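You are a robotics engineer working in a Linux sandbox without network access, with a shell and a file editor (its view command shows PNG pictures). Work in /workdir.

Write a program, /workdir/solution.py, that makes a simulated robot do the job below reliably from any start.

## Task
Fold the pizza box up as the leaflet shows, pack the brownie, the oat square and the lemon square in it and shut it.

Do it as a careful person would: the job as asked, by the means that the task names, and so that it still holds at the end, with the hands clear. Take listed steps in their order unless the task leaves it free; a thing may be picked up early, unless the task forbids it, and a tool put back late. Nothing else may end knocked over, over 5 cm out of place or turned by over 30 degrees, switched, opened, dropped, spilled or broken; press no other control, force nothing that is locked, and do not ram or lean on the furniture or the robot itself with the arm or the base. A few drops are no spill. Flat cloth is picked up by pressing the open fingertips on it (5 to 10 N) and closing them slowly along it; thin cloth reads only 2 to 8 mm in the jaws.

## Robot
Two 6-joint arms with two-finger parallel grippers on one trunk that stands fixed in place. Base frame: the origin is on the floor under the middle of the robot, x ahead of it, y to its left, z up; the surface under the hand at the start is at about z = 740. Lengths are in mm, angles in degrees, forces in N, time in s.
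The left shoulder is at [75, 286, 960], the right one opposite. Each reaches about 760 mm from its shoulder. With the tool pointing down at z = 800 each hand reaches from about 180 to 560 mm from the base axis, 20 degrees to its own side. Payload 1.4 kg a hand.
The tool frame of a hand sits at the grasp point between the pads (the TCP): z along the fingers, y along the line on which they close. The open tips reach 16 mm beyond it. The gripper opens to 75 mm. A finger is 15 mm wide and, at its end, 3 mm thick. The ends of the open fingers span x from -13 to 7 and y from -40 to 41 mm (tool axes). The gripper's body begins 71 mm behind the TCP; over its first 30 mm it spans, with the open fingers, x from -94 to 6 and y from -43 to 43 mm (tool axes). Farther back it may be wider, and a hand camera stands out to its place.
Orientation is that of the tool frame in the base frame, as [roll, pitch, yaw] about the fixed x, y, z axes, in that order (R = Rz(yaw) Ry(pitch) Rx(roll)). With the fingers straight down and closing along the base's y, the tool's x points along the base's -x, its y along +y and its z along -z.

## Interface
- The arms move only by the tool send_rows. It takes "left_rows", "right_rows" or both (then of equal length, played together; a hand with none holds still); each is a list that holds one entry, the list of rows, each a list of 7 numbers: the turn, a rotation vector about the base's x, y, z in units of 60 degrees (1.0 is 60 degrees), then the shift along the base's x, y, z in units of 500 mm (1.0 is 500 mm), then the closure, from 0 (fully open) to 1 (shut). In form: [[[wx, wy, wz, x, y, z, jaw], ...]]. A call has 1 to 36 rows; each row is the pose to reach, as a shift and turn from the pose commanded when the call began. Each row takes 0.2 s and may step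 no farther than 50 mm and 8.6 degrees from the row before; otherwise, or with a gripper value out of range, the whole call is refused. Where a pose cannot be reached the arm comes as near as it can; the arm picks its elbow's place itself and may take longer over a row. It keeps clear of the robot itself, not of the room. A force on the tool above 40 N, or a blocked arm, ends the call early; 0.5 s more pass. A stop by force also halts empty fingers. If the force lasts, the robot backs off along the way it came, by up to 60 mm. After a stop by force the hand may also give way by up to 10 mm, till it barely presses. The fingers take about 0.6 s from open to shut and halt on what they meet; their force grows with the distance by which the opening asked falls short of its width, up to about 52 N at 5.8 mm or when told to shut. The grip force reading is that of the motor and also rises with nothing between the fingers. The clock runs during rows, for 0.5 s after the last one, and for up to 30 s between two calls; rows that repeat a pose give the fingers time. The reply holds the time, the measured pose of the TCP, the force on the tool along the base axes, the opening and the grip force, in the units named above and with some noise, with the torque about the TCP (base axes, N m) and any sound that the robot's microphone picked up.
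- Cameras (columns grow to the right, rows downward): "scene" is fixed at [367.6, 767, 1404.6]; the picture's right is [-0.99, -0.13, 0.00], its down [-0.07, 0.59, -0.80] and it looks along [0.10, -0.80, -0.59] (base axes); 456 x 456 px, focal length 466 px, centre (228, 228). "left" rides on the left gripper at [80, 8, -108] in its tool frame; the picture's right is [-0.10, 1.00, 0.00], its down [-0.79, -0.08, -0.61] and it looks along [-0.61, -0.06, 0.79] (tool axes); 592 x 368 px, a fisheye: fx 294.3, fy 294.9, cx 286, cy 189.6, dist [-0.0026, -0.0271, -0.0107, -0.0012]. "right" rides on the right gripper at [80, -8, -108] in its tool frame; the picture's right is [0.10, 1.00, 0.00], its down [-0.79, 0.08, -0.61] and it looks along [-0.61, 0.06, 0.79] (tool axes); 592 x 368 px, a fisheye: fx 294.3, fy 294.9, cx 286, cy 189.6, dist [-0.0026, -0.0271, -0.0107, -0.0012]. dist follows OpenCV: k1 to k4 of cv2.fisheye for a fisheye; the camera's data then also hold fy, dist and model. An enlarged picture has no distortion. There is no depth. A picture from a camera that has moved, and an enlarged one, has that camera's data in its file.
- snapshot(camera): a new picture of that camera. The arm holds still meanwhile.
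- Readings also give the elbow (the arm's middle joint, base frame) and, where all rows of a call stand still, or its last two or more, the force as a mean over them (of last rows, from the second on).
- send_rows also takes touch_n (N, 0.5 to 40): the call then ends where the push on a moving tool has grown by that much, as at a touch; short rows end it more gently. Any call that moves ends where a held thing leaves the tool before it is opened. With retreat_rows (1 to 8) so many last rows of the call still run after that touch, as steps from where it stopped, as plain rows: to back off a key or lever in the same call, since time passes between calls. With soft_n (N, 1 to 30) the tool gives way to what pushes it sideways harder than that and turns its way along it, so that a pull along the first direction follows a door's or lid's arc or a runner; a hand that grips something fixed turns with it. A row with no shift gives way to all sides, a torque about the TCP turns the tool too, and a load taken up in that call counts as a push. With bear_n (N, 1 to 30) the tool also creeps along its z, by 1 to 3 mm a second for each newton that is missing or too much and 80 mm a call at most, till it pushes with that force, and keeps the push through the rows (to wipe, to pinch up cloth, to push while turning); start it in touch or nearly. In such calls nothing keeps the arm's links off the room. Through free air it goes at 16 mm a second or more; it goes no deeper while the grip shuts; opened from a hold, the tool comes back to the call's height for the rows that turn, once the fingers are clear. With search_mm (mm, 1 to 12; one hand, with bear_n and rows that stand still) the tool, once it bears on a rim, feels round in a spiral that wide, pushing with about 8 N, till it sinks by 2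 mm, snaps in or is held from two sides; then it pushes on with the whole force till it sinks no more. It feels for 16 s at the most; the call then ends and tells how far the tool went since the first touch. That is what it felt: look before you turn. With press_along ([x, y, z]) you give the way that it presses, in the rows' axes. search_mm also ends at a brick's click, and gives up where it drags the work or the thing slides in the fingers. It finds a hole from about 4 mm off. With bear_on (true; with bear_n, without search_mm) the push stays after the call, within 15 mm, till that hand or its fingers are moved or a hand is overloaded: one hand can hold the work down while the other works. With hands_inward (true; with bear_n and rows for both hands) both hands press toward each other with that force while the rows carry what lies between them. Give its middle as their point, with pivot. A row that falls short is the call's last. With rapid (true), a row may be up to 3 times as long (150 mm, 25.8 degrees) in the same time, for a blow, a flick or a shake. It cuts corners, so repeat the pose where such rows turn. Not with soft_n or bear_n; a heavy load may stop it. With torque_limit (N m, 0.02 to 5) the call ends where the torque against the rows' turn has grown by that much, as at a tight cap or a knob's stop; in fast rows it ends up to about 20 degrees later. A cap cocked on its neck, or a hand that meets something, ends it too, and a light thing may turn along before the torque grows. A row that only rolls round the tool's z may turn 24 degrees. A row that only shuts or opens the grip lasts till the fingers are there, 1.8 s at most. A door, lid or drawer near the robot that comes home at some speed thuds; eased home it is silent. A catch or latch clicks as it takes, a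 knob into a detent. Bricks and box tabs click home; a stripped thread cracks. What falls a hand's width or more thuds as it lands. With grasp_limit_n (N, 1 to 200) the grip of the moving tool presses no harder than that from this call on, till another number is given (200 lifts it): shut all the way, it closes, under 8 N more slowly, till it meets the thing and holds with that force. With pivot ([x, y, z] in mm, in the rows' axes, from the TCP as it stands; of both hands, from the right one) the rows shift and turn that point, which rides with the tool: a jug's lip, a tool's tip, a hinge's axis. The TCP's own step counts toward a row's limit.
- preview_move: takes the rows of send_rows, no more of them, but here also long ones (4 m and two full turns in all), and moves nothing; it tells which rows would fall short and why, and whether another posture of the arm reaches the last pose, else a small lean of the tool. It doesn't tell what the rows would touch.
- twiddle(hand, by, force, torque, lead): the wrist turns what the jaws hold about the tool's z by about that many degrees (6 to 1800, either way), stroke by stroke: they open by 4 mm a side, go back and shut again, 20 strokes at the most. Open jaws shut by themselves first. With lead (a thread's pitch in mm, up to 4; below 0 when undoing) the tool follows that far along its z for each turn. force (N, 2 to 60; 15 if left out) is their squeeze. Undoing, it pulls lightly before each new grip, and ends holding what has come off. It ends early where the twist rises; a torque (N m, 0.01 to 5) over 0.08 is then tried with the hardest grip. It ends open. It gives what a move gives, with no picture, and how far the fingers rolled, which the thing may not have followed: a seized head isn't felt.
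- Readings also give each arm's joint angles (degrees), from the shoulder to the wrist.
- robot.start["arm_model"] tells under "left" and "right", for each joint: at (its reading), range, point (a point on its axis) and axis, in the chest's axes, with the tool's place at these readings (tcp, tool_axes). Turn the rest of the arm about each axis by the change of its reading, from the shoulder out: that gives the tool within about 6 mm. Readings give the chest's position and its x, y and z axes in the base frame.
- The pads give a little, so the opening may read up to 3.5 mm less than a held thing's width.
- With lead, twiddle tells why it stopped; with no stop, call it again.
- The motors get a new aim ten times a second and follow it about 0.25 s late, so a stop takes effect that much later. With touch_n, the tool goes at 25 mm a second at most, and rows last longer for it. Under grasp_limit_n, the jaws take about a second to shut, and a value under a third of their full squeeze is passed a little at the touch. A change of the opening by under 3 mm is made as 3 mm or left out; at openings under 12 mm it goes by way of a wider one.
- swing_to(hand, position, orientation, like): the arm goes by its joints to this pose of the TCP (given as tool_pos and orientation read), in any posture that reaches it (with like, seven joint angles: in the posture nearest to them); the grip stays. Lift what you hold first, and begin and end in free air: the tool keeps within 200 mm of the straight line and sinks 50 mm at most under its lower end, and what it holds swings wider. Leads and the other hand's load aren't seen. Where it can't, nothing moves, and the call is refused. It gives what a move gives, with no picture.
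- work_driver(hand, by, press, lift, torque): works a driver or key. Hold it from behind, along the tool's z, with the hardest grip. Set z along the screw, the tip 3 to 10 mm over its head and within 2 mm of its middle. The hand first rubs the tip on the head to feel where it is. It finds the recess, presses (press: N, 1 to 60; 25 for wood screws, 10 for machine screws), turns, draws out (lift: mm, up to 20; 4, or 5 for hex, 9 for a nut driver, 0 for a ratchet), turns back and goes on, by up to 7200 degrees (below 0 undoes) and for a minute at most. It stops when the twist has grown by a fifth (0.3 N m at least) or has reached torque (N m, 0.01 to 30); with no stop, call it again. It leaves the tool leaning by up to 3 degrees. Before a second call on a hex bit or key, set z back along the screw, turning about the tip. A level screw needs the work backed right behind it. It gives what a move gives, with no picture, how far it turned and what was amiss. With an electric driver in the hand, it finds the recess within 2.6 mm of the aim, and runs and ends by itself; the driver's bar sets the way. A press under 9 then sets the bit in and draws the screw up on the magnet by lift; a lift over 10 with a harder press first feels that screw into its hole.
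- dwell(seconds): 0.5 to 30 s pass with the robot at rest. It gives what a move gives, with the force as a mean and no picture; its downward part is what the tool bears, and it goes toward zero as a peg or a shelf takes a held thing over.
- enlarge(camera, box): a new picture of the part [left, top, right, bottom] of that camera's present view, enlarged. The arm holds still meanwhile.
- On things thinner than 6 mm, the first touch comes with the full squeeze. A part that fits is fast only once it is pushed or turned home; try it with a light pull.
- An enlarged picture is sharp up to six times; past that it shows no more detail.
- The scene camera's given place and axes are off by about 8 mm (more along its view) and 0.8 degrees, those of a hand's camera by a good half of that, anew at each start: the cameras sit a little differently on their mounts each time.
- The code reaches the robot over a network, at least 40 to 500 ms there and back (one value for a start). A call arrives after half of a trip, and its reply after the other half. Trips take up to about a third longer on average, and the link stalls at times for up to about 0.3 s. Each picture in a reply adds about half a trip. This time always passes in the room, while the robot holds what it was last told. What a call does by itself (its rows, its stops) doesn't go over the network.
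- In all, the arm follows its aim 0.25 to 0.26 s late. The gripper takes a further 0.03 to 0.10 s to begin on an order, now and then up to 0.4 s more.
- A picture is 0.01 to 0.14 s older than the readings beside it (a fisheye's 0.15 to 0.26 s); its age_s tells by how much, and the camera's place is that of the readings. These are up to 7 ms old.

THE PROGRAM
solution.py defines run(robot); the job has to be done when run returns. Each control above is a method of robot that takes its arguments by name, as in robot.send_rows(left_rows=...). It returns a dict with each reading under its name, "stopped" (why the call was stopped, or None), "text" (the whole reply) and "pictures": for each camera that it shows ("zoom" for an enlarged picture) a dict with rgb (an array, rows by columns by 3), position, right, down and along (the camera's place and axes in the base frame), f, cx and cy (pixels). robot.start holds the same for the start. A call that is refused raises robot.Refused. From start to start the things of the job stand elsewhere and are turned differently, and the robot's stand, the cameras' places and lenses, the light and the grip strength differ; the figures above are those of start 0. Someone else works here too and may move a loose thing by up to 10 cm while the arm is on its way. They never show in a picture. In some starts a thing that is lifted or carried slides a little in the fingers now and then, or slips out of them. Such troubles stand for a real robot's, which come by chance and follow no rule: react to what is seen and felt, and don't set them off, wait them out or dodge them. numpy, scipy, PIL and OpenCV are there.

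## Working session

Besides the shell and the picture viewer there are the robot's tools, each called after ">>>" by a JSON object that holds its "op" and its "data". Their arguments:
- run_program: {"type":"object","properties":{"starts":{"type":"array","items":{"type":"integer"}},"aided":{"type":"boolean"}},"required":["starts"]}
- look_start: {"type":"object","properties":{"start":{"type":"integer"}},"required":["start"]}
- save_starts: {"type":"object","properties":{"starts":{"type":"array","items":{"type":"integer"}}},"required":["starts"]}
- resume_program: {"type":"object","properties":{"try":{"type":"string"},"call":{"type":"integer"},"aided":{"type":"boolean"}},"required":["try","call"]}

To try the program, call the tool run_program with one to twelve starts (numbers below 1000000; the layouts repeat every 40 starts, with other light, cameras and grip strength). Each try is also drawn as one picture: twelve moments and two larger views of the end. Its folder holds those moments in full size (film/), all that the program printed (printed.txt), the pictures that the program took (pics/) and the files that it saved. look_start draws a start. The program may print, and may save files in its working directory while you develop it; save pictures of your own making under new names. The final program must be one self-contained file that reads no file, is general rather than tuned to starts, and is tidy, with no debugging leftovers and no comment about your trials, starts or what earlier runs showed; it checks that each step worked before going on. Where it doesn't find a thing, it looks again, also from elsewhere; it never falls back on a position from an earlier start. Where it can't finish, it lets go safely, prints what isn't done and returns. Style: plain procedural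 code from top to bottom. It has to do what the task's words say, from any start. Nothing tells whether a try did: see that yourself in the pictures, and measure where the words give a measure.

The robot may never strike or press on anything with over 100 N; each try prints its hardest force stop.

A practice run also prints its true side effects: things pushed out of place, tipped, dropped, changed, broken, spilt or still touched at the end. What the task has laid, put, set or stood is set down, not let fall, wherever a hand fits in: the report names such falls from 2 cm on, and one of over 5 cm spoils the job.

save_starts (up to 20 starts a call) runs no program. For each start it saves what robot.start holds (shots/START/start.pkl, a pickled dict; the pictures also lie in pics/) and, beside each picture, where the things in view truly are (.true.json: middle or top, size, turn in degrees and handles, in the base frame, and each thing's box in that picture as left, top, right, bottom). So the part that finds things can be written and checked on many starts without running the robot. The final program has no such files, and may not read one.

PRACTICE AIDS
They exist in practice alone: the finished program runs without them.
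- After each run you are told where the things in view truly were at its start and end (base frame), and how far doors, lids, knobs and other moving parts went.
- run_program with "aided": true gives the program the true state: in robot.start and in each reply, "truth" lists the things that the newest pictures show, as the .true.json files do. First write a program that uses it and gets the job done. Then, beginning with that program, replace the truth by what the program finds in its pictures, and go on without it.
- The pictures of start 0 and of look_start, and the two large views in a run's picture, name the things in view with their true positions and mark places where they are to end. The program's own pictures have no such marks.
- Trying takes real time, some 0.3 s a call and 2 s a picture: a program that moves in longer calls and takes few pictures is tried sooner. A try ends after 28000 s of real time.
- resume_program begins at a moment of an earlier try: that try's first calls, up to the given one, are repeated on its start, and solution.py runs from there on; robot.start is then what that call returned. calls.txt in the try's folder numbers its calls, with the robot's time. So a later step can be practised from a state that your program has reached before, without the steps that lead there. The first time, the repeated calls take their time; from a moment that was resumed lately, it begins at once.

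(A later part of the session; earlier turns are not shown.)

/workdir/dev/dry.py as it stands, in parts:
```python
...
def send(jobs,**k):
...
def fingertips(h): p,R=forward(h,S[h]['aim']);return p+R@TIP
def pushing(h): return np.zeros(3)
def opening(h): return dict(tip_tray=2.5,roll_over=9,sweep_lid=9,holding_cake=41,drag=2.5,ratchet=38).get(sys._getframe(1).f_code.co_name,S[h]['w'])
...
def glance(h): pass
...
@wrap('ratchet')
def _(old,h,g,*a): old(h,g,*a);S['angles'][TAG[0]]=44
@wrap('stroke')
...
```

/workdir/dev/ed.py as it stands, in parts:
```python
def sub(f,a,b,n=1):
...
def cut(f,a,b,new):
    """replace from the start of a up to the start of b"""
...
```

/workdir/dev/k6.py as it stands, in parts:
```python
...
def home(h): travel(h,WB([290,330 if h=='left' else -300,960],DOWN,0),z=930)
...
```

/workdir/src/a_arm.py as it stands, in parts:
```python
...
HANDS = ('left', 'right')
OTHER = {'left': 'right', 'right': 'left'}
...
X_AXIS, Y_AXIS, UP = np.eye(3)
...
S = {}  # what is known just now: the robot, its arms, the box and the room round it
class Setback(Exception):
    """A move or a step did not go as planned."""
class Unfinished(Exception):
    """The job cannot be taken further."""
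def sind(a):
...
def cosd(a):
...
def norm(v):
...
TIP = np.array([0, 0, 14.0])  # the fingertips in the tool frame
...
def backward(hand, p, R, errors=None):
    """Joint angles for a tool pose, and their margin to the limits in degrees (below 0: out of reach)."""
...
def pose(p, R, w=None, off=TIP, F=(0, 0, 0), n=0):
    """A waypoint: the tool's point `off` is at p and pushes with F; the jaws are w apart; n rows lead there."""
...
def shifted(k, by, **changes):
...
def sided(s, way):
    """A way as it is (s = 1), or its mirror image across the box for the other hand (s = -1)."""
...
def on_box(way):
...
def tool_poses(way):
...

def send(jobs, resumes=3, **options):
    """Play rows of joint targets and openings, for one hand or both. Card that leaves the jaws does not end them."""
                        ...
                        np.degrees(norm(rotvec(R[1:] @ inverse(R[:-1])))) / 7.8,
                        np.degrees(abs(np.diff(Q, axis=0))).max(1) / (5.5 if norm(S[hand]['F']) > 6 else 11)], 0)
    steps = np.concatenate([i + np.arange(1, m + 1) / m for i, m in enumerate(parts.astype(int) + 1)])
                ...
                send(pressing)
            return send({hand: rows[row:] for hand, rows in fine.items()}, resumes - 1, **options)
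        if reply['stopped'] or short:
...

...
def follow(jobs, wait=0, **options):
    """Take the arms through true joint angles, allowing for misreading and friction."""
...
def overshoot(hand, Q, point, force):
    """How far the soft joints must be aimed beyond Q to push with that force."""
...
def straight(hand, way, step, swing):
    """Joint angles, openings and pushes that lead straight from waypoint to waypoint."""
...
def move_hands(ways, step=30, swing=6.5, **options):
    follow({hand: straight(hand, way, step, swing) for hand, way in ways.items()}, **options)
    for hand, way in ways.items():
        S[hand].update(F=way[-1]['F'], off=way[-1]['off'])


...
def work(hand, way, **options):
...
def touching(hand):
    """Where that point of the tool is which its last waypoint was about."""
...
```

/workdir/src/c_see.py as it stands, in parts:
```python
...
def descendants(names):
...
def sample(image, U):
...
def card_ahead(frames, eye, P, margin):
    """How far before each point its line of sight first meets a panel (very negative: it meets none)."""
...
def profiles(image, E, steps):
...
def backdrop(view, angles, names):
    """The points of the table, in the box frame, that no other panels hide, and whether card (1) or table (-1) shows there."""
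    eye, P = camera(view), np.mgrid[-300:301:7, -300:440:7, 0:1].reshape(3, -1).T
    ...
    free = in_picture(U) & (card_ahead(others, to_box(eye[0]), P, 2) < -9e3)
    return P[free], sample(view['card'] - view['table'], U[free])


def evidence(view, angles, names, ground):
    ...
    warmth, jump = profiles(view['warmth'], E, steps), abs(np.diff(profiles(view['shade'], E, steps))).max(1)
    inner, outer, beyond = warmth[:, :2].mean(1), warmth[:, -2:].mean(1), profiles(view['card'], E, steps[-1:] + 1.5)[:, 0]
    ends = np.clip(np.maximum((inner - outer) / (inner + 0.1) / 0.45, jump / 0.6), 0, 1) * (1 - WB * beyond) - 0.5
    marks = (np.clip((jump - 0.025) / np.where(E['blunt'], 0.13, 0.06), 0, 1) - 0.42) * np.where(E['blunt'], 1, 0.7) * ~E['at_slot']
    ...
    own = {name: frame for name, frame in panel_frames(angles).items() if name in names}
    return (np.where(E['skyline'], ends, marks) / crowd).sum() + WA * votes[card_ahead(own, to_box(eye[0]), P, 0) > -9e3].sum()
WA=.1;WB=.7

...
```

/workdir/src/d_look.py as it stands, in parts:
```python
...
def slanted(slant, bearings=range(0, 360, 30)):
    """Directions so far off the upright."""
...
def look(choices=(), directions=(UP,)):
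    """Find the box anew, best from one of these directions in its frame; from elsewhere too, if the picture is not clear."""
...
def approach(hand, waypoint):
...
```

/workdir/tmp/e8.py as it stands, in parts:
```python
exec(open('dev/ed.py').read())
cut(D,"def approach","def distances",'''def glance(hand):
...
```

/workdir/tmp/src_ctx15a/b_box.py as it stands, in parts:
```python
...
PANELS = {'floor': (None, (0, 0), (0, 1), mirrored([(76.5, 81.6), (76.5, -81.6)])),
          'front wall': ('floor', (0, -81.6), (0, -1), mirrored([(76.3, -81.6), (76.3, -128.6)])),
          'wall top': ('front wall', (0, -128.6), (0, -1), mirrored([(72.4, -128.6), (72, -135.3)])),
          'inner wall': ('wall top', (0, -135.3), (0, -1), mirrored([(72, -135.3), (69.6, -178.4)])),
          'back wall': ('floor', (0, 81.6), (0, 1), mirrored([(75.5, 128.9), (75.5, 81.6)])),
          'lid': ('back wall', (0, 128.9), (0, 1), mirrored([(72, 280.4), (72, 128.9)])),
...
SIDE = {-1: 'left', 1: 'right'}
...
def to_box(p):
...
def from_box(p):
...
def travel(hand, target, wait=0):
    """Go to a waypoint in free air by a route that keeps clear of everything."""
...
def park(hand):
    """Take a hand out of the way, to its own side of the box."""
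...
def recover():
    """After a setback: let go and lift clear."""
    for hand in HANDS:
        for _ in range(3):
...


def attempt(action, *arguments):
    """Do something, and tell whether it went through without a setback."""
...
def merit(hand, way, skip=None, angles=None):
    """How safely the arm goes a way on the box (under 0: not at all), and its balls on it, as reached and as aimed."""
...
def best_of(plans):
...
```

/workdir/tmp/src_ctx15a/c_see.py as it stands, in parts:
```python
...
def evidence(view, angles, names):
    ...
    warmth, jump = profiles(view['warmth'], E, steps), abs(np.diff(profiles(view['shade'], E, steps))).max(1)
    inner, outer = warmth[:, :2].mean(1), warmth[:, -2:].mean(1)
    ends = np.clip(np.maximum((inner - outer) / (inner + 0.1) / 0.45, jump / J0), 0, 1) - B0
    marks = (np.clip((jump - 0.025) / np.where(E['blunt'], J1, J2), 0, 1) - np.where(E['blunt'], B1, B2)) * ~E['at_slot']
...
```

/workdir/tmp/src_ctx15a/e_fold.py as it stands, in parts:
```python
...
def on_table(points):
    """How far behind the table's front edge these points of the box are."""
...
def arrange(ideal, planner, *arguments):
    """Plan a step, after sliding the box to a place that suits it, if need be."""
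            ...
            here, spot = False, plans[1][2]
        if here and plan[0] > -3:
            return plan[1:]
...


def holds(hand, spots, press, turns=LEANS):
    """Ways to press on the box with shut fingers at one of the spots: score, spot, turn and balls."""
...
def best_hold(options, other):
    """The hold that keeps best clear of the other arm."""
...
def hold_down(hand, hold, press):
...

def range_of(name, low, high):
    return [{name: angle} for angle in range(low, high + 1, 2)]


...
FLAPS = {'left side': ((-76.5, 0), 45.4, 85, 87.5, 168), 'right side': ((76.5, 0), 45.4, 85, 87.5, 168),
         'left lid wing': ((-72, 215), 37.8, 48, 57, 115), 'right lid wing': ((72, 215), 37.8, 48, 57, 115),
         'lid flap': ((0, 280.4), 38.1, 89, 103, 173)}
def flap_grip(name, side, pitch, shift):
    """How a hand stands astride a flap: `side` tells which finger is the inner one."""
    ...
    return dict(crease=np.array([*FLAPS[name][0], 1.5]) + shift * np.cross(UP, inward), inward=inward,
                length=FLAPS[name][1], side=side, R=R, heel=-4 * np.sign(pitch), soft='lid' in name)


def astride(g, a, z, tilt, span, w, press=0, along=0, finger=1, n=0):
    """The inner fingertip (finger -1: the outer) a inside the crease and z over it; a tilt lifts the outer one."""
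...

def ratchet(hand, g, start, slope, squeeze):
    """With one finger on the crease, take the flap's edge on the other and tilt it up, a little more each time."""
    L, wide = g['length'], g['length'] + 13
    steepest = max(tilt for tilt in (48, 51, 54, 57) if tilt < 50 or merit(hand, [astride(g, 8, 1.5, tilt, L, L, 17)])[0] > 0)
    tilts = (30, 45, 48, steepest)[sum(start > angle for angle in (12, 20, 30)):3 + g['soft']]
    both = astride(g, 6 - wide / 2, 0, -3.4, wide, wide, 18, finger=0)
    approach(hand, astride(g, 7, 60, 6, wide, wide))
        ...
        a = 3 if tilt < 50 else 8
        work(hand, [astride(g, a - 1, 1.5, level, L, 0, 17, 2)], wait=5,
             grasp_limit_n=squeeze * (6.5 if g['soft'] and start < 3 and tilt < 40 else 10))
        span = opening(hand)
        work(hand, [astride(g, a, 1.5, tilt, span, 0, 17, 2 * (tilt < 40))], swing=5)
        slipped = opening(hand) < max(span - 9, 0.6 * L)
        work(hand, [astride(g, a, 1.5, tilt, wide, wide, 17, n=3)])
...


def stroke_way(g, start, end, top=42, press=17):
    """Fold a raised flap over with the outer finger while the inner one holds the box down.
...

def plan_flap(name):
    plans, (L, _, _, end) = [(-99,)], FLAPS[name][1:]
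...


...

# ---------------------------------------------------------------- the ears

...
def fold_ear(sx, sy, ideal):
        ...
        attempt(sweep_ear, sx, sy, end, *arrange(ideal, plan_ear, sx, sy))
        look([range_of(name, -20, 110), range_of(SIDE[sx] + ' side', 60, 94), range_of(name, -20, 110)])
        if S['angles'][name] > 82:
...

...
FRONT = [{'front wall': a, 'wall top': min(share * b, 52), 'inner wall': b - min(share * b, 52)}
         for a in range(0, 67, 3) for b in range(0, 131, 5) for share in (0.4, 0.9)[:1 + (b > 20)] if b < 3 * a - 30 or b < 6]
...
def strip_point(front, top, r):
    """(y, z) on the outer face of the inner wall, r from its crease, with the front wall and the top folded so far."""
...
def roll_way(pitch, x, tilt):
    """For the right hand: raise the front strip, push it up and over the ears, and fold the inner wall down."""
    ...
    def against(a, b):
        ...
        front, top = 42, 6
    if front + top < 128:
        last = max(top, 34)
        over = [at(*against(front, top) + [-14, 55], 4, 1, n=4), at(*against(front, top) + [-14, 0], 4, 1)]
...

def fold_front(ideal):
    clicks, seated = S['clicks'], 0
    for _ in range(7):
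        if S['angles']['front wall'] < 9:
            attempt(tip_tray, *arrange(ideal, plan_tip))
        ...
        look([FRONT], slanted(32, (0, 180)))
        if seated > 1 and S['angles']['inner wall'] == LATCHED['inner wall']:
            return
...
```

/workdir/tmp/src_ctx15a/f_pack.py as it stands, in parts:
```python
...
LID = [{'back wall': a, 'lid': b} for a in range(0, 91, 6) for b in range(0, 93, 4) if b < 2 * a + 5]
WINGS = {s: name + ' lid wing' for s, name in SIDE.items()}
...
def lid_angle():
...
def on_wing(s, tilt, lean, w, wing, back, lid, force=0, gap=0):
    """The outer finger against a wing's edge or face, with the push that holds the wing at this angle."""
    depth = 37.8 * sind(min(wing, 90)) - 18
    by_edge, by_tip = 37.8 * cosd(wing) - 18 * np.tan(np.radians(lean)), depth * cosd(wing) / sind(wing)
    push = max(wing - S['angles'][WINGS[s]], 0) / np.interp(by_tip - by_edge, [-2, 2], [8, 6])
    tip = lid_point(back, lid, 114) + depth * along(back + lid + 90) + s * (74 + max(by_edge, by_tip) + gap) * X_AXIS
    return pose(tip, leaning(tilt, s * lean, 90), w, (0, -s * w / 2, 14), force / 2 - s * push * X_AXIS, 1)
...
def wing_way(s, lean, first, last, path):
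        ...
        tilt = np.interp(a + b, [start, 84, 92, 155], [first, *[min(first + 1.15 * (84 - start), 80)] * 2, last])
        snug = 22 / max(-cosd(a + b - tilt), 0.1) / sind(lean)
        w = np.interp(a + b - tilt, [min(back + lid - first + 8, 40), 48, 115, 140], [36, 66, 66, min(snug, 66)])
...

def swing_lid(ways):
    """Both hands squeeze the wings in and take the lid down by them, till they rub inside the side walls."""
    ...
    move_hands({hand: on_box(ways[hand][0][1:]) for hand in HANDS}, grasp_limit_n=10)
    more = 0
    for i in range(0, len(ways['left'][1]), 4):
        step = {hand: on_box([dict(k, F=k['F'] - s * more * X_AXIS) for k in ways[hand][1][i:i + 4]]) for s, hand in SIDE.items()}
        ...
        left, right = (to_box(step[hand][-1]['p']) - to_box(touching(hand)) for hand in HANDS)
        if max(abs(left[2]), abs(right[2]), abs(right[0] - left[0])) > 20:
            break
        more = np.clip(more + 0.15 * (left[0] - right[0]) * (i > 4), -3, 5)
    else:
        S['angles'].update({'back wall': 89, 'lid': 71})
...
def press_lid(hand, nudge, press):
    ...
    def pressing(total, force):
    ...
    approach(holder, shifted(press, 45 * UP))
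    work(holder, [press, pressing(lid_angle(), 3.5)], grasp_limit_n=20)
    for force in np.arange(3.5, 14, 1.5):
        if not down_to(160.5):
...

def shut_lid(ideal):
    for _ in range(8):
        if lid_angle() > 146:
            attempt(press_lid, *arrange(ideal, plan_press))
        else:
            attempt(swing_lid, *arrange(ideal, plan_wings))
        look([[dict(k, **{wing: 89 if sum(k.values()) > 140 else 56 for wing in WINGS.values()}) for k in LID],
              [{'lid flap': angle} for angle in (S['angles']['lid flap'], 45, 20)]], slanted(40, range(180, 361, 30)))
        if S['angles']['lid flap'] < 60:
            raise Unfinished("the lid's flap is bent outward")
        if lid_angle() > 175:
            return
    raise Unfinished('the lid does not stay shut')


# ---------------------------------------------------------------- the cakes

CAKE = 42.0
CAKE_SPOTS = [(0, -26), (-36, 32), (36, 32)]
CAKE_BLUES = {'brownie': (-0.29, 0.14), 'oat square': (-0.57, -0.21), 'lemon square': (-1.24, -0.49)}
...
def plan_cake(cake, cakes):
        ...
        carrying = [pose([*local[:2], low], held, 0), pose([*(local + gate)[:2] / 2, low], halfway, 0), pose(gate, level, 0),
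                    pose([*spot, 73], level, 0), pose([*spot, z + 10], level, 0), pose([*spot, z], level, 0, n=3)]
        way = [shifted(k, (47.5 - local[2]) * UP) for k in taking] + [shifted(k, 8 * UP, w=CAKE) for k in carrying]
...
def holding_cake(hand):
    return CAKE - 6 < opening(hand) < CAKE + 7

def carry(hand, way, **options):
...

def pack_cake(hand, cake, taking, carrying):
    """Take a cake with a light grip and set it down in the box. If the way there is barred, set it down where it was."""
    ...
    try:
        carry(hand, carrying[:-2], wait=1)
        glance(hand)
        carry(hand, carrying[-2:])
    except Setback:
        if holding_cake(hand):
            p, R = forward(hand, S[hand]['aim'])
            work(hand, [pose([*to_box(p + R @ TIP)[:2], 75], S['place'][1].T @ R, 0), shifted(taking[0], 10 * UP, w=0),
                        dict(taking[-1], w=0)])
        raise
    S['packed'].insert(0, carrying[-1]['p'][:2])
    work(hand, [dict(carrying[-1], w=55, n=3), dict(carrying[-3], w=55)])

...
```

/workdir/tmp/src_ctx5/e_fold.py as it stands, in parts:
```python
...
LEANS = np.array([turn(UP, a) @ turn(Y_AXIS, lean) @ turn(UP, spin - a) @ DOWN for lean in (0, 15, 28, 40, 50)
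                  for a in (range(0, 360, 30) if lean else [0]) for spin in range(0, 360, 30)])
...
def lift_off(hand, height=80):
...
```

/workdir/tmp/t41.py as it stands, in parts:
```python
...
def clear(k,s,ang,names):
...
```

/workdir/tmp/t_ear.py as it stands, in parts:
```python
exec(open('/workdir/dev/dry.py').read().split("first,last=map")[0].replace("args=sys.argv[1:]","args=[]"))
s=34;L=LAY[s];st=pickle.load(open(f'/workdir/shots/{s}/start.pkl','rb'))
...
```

```bash
cd /workdir; python3 - <<'E'
exec(open('dev/ed.py').read())
# perception
sub(C,"""    inner, outer, beyond = warmth[:, :2].mean(1), warmth[:, -2:].mean(1), profiles(view['card'], E, steps[-1:] + 1.5)[:, 0]
""","""    inner, outer = warmth[:, :2].mean(1), warmth[:, -2:].mean(1)
""")
sub(C," * (1 - WB * beyond) - 0.5"," - 0.6")
sub(C,"+ WA * votes[card_ahead(own, to_box(eye[0]), P, 0) > -9e3].sum()\nWA=.1;WB=.7","+ votes[card_ahead(own, to_box(eye[0]), P, 0) > -9e3].sum()")
sub(C,"and whether card (1) or table (-1) shows there","and how much each looks like card rather than table")
sub(C,"sample(view['card'] - view['table'], U[free])","sample(0.1 * view['card'] - 0.3 * view['table'], U[free])")
# pace
sub(A,"def send(jobs, resumes=3, **options):","def send(jobs, pace=11, resumes=3, **options):")
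sub(A,"(5.5 if norm(S[hand]['F']) > 6 else 11)","pace")
sub(A,"fine.items()}, resumes - 1, **options)","fine.items()}, pace, resumes - 1, **options)")
sub(A,"""    follow({hand: straight(hand, way, step, swing) for hand, way in ways.items()}, **options)
""","""    loaded = max(norm(k['F']) for hand, way in ways.items() for k in way + [S[hand]]) > 6
    follow({hand: straight(hand, way, step, swing) for hand, way in ways.items()}, pace=6 if loaded else 11, **options)
""")
sub(B,'''    """After a setback: let go and lift clear."""
    for hand in HANDS:''','''    """After a setback: let go and lift clear, last the hand that holds the box down."""
    for hand in sorted(HANDS, key=lambda hand: norm(S[hand]['F'])):''')
sub(E,"if here and plan[0] > -3:","if here and plan[0] > 0:")
# flaps
sub(E,"soft='lid' in name)","soft='lid' in name,\n                narrowest=22 * ('wing' in name))")
cut(E,"def ratchet(","    both = ",'''def ratchet(hand, g, start, slope, squeeze):
    """With one finger on the crease, take the flap's edge on the other and tilt it up, a little more each time."""
    L, wide = g['length'], g['length'] + 13
    tilts = [tilt for tilt in (32, 45, 48, 51, 54, 57) if tilt < 40 or merit(hand, [astride(g, 6, 1.5, tilt, L, L, 17)])[0] > 0]
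    tilts = (tilts[:3] + tilts[3:][-1:] * g['soft'])[sum(start > angle for angle in (12, 20, 30)):] or tilts[-1:]
''')
sub(E,"""        work(hand, [astride(g, a - 1, 1.5, level, L, 0, 17, 2)], wait=5,
             grasp_limit_n=squeeze * (6.5 if g['soft'] and start < 3 and tilt < 40 else 10))
""","""        work(hand, [astride(g, a - 1, 1.5, level, L, g['narrowest'], 17, 2)], wait=5, grasp_limit_n=squeeze)
""")
sub(E,"tilt, span, 0, 17, 2 * (tilt < 40))], swing=5)","tilt, span, g['narrowest'], 17, 2 * (tilt < 40))], swing=5)")
sub(E,"max(span - 9, 0.6 * L)","max(span - 9, 0.63 * L)")
cut(E,"def plan_flap(","# ---------------------------------------------------------------- the ears",'''def firmness(hand, waypoint):
    """How hard the arm can press there, before its joints give way too far."""
    Q, point = backward(hand, *tool_poses(on_box([waypoint])))[0], from_box([waypoint['p']])
    return norm(overshoot(hand, Q, point, -30 * UP))[0] / norm(overshoot(hand, Q, point, -UP))[0]


def plan_flap(name, tilt, stroking):
    """A grip in which the hand can tilt that far, and stroke the flap over if need be."""
    plans, (L, _, _, end) = [(-99,)], FLAPS[name][1:]
    for pitch, shift, side in product((0, 12, -12, 24, -24), (0, -14, 14, -25, 25), (1, -1)):
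        oddity = abs(pitch) / 3 + abs(shift) / 9
        if 24 - oddity > best_of(plans)[0]:
            g = flap_grip(name, side, pitch, shift)
            lift, fold, back = stroke_way(g, 70, end)
            way = [astride(g, 7, 60, 6, L + 13, L + 13), astride(g, 7, 1.5, -5, L + 13, L + 13, 17),
                   astride(g, 6, 1.5, tilt, L, L, 17)] + ((lift + fold)[::-4] + back[-3::2]) * stroking
            for hand in HANDS:
                score = min(merit(hand, way, descendants([name]))[0], on_table([k['p'] for k in way]) - 15, 24)
                if tilt < 40 and score > 0:
                    score = min(score, 2.5 * (firmness(hand, way[2]) - 10))
                plans.append((score - oddity, hand, g))
    return best_of(plans)


def fold_flap(name, ideal):
    """Fold a flap beyond its angle, in stages, until it springs back to that angle. A fold that is held sets further."""
    (least, best, end), grips = FLAPS[name][2:], cycle([(3.8, 10), (3.2, 13), (4.6, 10), (3.8, 8), (5.2, 13)])
    wing, soft, ears = 'wing' in name, 'lid' in name, descendants([name])[1:]
    for n in range(14):
        start = S['angles'][name]
        stroking = start >= (30 if not soft else 47 if n % 3 else 41)
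        hand, g = arrange(ideal, plan_flap, name, 32 if wing and start < 8 else 48 + 3 * soft, stroking or not wing)
        park(OTHER[hand])
        if not stroking:
            attempt(ratchet, hand, g, start, *next(grips))
        elif start < 66 and end > 140:
            attempt(stroke, hand, g, start, 115 if start < 50 else 140)
        else:
            end += 2 * attempt(stroke, hand, g, start, min(end, 175), np.clip((best - max(start + 1.5, 85.6)) / 0.7, 0, 10))
        over = np.clip(min(start + 22, best) + 22, 55, 122)
        look([range_of(name, -4, min(int(start) + 74, 110 if soft else 96))] + [range_of(ear, -30, 0, 10) for ear in ears * int(start > 50)],
             [cosd(over) * np.array([*PANELS[name][2], 0]) + sind(over) * UP])
        if S['angles'][name] > least - max(n - 6, 0):
            return
    raise Unfinished('the %s does not stay folded' % name)


''')
sub(E,"""def range_of(name, low, high):
    return [{name: angle} for angle in range(low, high + 1, 2)]""","""def range_of(name, low, high, step=2):
    return [{name: angle} for angle in range(low, high + 1, step)]""")
sub(E,"range_of(name, -20, 110)","range_of(name, -30, 110)",2)
# roll
cut(E,"    if front + top < 128:\n","def fold_front(",'''    arc = []
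    if front + top < 128:
        last = max(top, 24)
        over = [at(*against(front, top) + [-14, 55], 4, 1, n=4), at(*against(front, top) + [-14, 0], 4, 1)]
        over += [at(*against(front + t * (86 - front), top + t * (last - top)) - [5, 0], w, 1, (f, 0))
                 for t, w, f in ((0.27, 8, 1), (0.54, 24, 2), (0.79, 40, 3), (1, 56, 4))]
        arc = [at(*strip_point(np.interp(b, [60, 100], [88, 82]), b, 32) - [4 * cosd(b), 0], 62, 1,
                  np.array([cosd(b - 8), -sind(b - 8)]) * (4.5 + b / 22)) for b in range(15, 111, 5)]
    else:
        y, z = strip_point(front, 0, -13)
        over = [at(y - 14, z + 70, 70, -1, tilt=tilt), at(y - 14, z, 70, -1, tilt=tilt)]
        over += [at(*strip_point(a, 0, -13), 66, -1, ((a - front) / 7, 0), tilt=tilt) for a in np.linspace(front, 88, 4)]
        over += [at(-84, 42, 46, -1, (5, 0), tilt=tilt - 5), at(-84, 42, 46, -1, (4, 0), tilt=14)]
    down = [at(*strip_point(np.interp(b, [100, 148], [82 if arc else 90, 90]), b, 32), min(w, over[-1]['w']),
               1, (-g, -f), 2) for b, w, g, f in
            ((112, 62, 2, 9), (124, 56, 3, 9), (136, 42, 2, 8), (148, 30, 0, 7), (160, 21, 0, 5), (172, 14, 0, 4), (180, 8, 0, 3))]
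    return rise + over, arc, down


def plan_roll():
    plans, bent = [(-99,)], sum(map(S['angles'].get, FRONT[0])) >= 128
    for s, hand in SIDE.items():
        own = []
        for pitch, x, tilt in product((10, 22, 35), (10, 35), (35, 24, 16) if bent else [35]):
            over, arc, down = ways = [sided(s, way) for way in roll_way(pitch, x, tilt)]
            own.append((*merit(hand, over + arc[::4] + down), ways, (35 - pitch) / 10 + (35 - x) / 20 + (35 - tilt) / 3))
        if best_of(own)[0] > best_of(plans)[0]:
            floor = holds(OTHER[hand], [(x * s, y, 3) for x in (-35, -20, 0, 20) for y in (10, 30, 50)], 20)
            wall = holds(OTHER[hand], [(-48 * s, -75.5, 66)], 30, LEANS[(abs(LEANS[:, 0, 1]) > 0.8) & (LEANS[:, 2, 2] < -0.85)])
            for score, B, ways, oddity in own:
                if score > 0:
                    (clear, hold), (free, seat) = best_hold(floor, B[-18::2]), best_hold(wall, B[-1:])
                    plans.append((min(score, clear, free + 4, 30) - oddity, hand, ways, hold, seat))
    return best_of(plans)


def bend_strip(hand, arc):
    """Lead the strip along its arc, harder where it stays behind. A finger that ran ahead of it would slide down it."""
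    more, before = 1, -9
    while arc:
        gaps = norm([k['p'] for k in arc] - to_box(touching(hand)))
        at = max(gaps.argmin(), before)
        if at >= len(arc) - 4:
            return
        more, before = more + 0.2 * (at <= before), at
        if more > 2.1 or gaps[at] > 24:
            raise Setback('the inner wall does not bend over')
        work(hand, [dict(arc[at + 3], F=more * arc[at + 3]['F'], n=2)])


def roll_over(hand, ways, hold, seat):
    """Roll the inner wall over the ears, pinch the double wall and press it down till its tabs click home."""
    holder, (over, arc, down), clicks = OTHER[hand], ways, S['clicks']
    hold_down(holder, hold, 20)
    approach(hand, over[0])
    work(hand, over[1:], grasp_limit_n=200)
    bend_strip(hand, arc)
    work(hand, down)
    work(hand, [dict(down[-1], w=0, n=6)], grasp_limit_n=8)
    if not 7 < opening(hand) < 14:
        raise Setback('the inner wall is not down')
    lift_off(holder)
    travel(holder, on_box([shifted(seat, 30 * UP)])[0])
    seat = shifted(seat, -14 * UP)
    with suppress(Setback):
        work(holder, [seat] + [dict(seat, F=-press * UP, n=3) for press in (8, 15, 22, 29)], wait=5)
        for w, press in ((0, 15), (16, 0)):
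            if S['clicks'] < clicks + 2:
                work(hand, [dict(down[-1], w=w, F=-press * UP, n=5)], wait=8)
    lift_off(holder, 50)
    park(holder)
    lift_off(hand, w=35)


''')
sub(E,"    for _ in range(7):\n        if S['angles']['front wall'] < 9:","    for _ in range(9):\n        if S['angles']['front wall'] < 9:")
sub(E,"if seated > 1 and","if seated > 3 and")
# lid
sub(F,"""    depth = 37.8 * sind(min(wing, 90)) - 18
    by_edge, by_tip = 37.8 * cosd(wing) - 18 * np.tan(np.radians(lean)), depth * cosd(wing) / sind(wing)
    push = max(wing - S['angles'][WINGS[s]], 0) / np.interp(by_tip - by_edge, [-2, 2], [8, 6])
""","""    depth = 37.8 * sind(min(wing, 90)) - 21
    by_edge, by_tip = 37.8 * cosd(wing) - 21 * np.tan(np.radians(lean)), depth * cosd(wing) / sind(wing)
    push = max(wing - min(S['angles'][WINGS[s]], 61), 0) / np.interp(by_tip - by_edge, [-2, 2], [8, 5.1])
""")
sub(F,"snug = 22 / max(","snug = 19.5 / max(")
sub(F,"def swing_lid(ways):","def swing_lid(least, ways):")
sub(F,"    more = 0\n    for i in range(0, len(ways['left'][1]), 4):","    more = least\n    for i in range(0, len(ways['left'][1]), 4):")
sub(F,"""        if max(abs(left[2]), abs(right[2]), abs(right[0] - left[0])) > 20:
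            break
        more = np.clip(more + 0.15 * (left[0] - right[0]) * (i > 4), -3, 5)
""","""        if max(abs(left[2]), abs(right[2]), abs(right[0] - left[0])) > 20 or (i > 24 and right[0] - left[0] > 10):
            break
        more = np.clip(more + 0.15 * (left[0] - right[0]) * (i > 4), least, 5)
""")
sub(F,"""    work(holder, [press, pressing(lid_angle(), 3.5)], grasp_limit_n=20)
""","""    work(holder, [press, pressing(lid_angle(), 3.5)], grasp_limit_n=20)
""")
cut(F,"def shut_lid(","# ---------------------------------------------------------------- the cakes",'''def shut_lid(ideal):
    rest, least = {wing: max(S['angles'][wing], 52) for wing in WINGS.values()}, -1
    for _ in range(8):
        pressed = lid_angle() > 146
        if pressed:
            attempt(press_lid, *arrange(ideal, plan_press))
        else:
            least += attempt(swing_lid, min(least, 2), *arrange(ideal, plan_wings))
        look([[dict(k, **{wing: 89 if sum(k.values()) > 140 else rest[wing] for wing in rest})
               for k in LID if pressed or sum(k.values()) < 170],
              [{'lid flap': angle} for angle in (S['angles']['lid flap'], 45, 20)]], slanted(40, range(180, 361, 30)))
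        if S['angles']['lid flap'] < 60:
            raise Unfinished("the lid's flap is bent outward")
        if pressed and lid_angle() > 175:
            return
    raise Unfinished('the lid does not stay shut')


''')
# cakes
sub(F,"CAKE - 6 < opening(hand)","CAKE - 12 < opening(hand)")
sub(F,"""pose([*spot, 73], level, 0), pose([*spot, z + 10], level, 0), pose([*spot, z], level, 0, n=3)]""","""pose([*spot, 73], level, 0), pose([*spot, z], level, 0)]""")
sub(F,"""def pack_cake(""",'''def lower(hand, low):
    """Lower a cake in small steps till it rests, for it may have slid down in the fingers. Gives the last waypoint."""
    lags = []
    for up in (19, 14, 10, 6.5, 3, 0):
        step = shifted(low, up * UP, n=2 * bool(lags))
        carry(hand, [step])
        lags.append(to_box(fingertips(hand))[2] - step['p'][2])
        if lags[-1] > min(lags) + 3.5:
            break
    return step


def pack_cake(''')
sub(F,"""        carry(hand, carrying[:-2], wait=1)
        glance(hand)
        carry(hand, carrying[-2:])
""","""        carry(hand, carrying[:-1], wait=1)
        glance(hand)
        resting = lower(hand, carrying[-1])
""")
sub(F,"""            work(hand, [pose([*to_box(p + R @ TIP)[:2], 75], S['place'][1].T @ R, 0), shifted(taking[0], 10 * UP, w=0),
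                        dict(taking[-1], w=0)])
""","""            work(hand, [pose([*to_box(p + R @ TIP)[:2], 75], S['place'][1].T @ R, 0), shifted(taking[0], 10 * UP, w=0)])
            lower(hand, dict(taking[-1], w=0))
""")
sub(F,"""    S['packed'].insert(0, carrying[-1]['p'][:2])
    work(hand, [dict(carrying[-1], w=55, n=3), dict(carrying[-3], w=55)])""","""    S['packed'].insert(0, resting['p'][:2])
    work(hand, [dict(resting, w=55, n=3), dict(carrying[-2], w=55)])""")
E
sed -n '/^def ratchet/,/^def stroke_way/p' src/e_fold.py | head -12; sed -i 's/def _(old,\*a): old(\*a);S\[.angles.\].update(LATCHED)/def _(old,*a): old(*a);S["angles"].update(LATCHED)/' dev/dry.py; python3 - <<'E'
s=open('/workdir/dev/dry.py').read()
s=s.replace("def pushing(h):","def bend_strip(h,arc): arc and work(h,arc)\ndef pushing(h):").replace("S['angles'][TAG[0]]=44","S['angles'][TAG[0]]=44 if 'wing' not in TAG[0] else 10 if a[0]<5 else 55")
open('/workdir/dev/dry.py','w').write(s)
E
(timeout 500 python3 dev/dry.py 1-7 0 5 8 13 | cut -c1-700 & timeout 500 python3 dev/dry.py 1-7 9 17 19 38| cut -c1-700; wait)
```

```text
def ratchet(hand, g, start, slope, squeeze):
    """With one finger on the crease, take the flap's edge on the other and tilt it up, a little more each time."""
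    L, wide = g['length'], g['length'] + 13
    tilts = [tilt for tilt in (32, 45, 48, 51, 54, 57) if tilt < 40 or merit(hand, [astride(g, 6, 1.5, tilt, L, L, 17)])[0] > 0]
    tilts = (tilts[:3] + tilts[3:][-1:] * g['soft'])[sum(start > angle for angle in (12, 20, 30)):] or tilts[-1:]
    both = astride(g, 6 - wide / 2, 0, -3.4, wide, wide, 18, finger=0)
    approach(hand, astride(g, 7, 60, 6, wide, wide))
    work(hand, [astride(g, 7, 12, -3.4, wide, wide), dict(both, F=0 * UP, n=2), both], wait=1, grasp_limit_n=20)
    felt = rotvec(S['place'][1].T @ forward(hand, true_joints(hand))[1] @ both['R'].T) @ np.cross(UP, g['inward'])
    level = np.clip(np.degrees(felt), -4, 4) - slope
    work(hand, [astride(g, 7, 1.5, level, wide, wide, 17, 2, n=2), astride(g, 1 + 6 * (start > 30), 1.5, level, L, L - 1, 17, 1, n=4)], wait=1)
    for tilt in tilts:
[9] 440,198,-76 e175 |1 |2 drag>385,190,-111 ear(-1, -1):l24/n20 drag>385,190,-99 ear(1, -1):r14/n32 drag>415,205,-87 ear(1, 1):l13/n33 |3 |4 drag>255,205,-90 |5 drag>365,150,-90 |6 ?pack_cakes.pack_cake:r room-6 apart410 ?pack_cakes.pack_cake:r room-6 apart413 ?pack_cakes.pack_cake:l room-6 apart154 ?pack_cakes.pack_cake:l room-6 apart166 ?pack_cakes.pack_cake:l room-6 apart107 ?pack_cakes.pack_cake:l room-6 apart123 |7 t1183 cpu52
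[17] 313,240,-108 e125 |1 drag>345,195,-108 |2 drag>350,160,-99 drag>350,175,-99 drag>350,160,-99 drag>350,250,-111 ear(-1, -1):l1/n301 drag>350,205,-87 ear(1, -1):r12/n50 drag>350,175,-99 |3 drag>370,210,-78 tip:l15/n16 drag>385,150,-66 roll:r30/n8 |4 drag>255,150,-90 drag>240,195,-90 flap('right lid wing', 32, False):l15/n20 |5 drag>365,150,-90 |6 ?pack_cakes.pack_cake:r room-6 apart477 ?pack_cakes.pack_cake:r room-6 apart478 ?pack_cakes.pack_cake:r room-6 apart515 ?pack_cakes.pack_cake:r room-6 apart515 ?pack_cakes.pack_cake:r room-6 apart530 ?pack_cakes.pack_cake:r room-6 apart530 |7 t1268 cpu107
[19] 318,107,-108 e125 |1 drag>360,122,-108 |2 drag>350,122,-99 drag>365,152,-99 drag>350,62,-87 ear(-1, -1):l1/n241 drag>350,70,-99 ear(1, -1):r8/n45 |3 drag>370,100,-78 tip:l16/n9 drag>400,145,-90 |4 drag>255,145,-90 drag>240,190,-90 flap('right lid wing', 32, False):l14/n20 drag>255,175,-102 flap('left lid wing', 32, False):l20/n12 |5 drag>365,150,-90 |6 ?pack_cakes.pack_cake:r room-6 apart496 ?pack_cakes.pack_cake:r room-6 apart511 ?pack_cakes.pack_cake:r room-6 apart482 ?pack_cakes.pack_cake:r room-6 apart500 ?pack_cakes.pack_cake:r room-6 apart515 ?pack_cakes.pack_cake:r room-6 apart515 |7 drag>365,105,-90 wings:b21/n18 t1271 cpu111
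[38] 420,211,-76 e175 |1 |2 drag>400,220,-111 ear(-1, -1):l20/n30 drag>385,190,-99 ear(1, -1):r14/n25 drag>415,205,-87 ear(1, 1):l13/n25 |3 |4 drag>255,205,-90 |5 drag>365,150,-90 |6 ?pack_cakes.pack_cake:r room-6 apart436 ?pack_cakes.pack_cake:r room-6 apart438 ?pack_cakes.pack_cake:r room-6 apart482 ?pack_cakes.pack_cake:r room-6 apart482 ?pack_cakes.pack_cake:r room-6 apart523 ?pack_cakes.pack_cake:r room-6 apart523 |7 t1172 cpu47
[0] 409,74,-52 e275 |1 |2 drag>415,74,-99 drag>430,104,-99 ear(1, -1):r15/n17 drag>415,104,-99 |3 |4 drag>255,145,-90 drag>251,156,-90 flap('right lid wing', 32, False):l11/n25 |5 drag>286,155,-90 drag>390,150,-90 raise:r17/n18 |6 ?pack_cakes.pack_cake:r room-6 apart526 ?pack_cakes.pack_cake:r room-6 apart526 ?pack_cakes.pack_cake:r room-6 apart534 ?pack_cakes.pack_cake:r room-6 apart534 ?pack_cakes.pack_cake:r room-6 apart527 ?pack_cakes.pack_cake:r room-6 apart527 |7 drag>425,135,-90 ?press_lid.travel:r room25 apart4 ?shut_lid.press_lid:r room52 apart1 ?shut_lid.press_lid:l room56 apart-14 ?park.travel:r room5 apart-11 t1204 cpu56
[5] 356,114,-95 e225 |1 |2 drag>415,114,-99 ear(-1, -1):l19/n9 drag>430,114,-99 ear(1, -1):r16/n20 drag>400,129,-99 ear(1, 1):r23/n6 |3 drag>400,129,-90 |4 drag>255,145,-90 flap('lid flap', 51, True):l19/n6 drag>240,190,-90 flap('right lid wing', 32, False):l14/n23 drag>255,160,-90 flap('left lid wing', 32, False):l20/n6 |5 drag>365,150,-90 |6 ?pack_cakes.pack_cake:r room-6 apart497 ?pack_cakes.pack_cake:r room-6 apart497 ?pack_cakes.pack_cake:r room-6 apart527 ?pack_cakes.pack_cake:r room-6 apart527 ?pack_cakes.pack_cake:r room-6 apart537 ?pack_cakes.pack_cake:r room-6 apart538 |7 drag>375,135,-90 wings:b20/n6 ?park.travel:r room5 apart11 t1209 cpu63
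[8] 405,111,-84 e225 |1 |2 drag>415,156,-99 ear(-1, -1):l19/n6 drag>415,130,-87 ear(1, -1):r18/n13 drag>385,115,-87 ear(1, 1):r14/n17 |3 drag>400,130,-90 |4 drag>255,145,-90 flap('lid flap', 51, True):l19/n6 drag>240,190,-90 flap('right lid wing', 32, False):l14/n23 |5 drag>365,150,-90 |6 ?pack_cakes.pack_cake:r room-6 apart492 ?pack_cakes.pack_cake:r room-6 apart492 ?pack_cakes.pack_cake:r room-6 apart489 ?pack_cakes.pack_cake:r room-6 apart489 ?pack_cakes.pack_cake:r room-6 apart509 ?pack_cakes.pack_cake:r room-6 apart509 |7 drag>375,150,-90 ?park.travel:r room5 apart11 t1197 cpu54
[13] 309,126,-96 e125 |1 drag>360,126,-96 |2 drag>365,141,-99 drag>350,126,-99 drag>365,141,-99 drag>350,81,-87 ear(-1, -1):l1/n301 drag>380,171,-99 ear(1, -1):r12/n41 drag>350,130,-99 ear(-1, 1):l24/n6 |3 drag>400,145,-90 |4 drag>255,145,-90 drag>240,190,-90 flap('right lid wing', 32, False):l14/n19 drag>255,175,-102 flap('left lid wing', 32, False):l20/n12 |5 drag>365,150,-90 |6 ?pack_cakes.pack_cake:l room-6 apart162 ?pack_cakes.pack_cake:l room-6 apart171 ?pack_cakes.pack_cake:r room-6 apart390 ?pack_cakes.pack_cake:r room-6 apart420 drag>365,135,-90 drag>365,150,-90 drag>365,135,-90 drag>365,150,-90 drag>365,135,-90 plan_cake best -38 of 301 UNFINISHED the arms do not reach the box t121
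```

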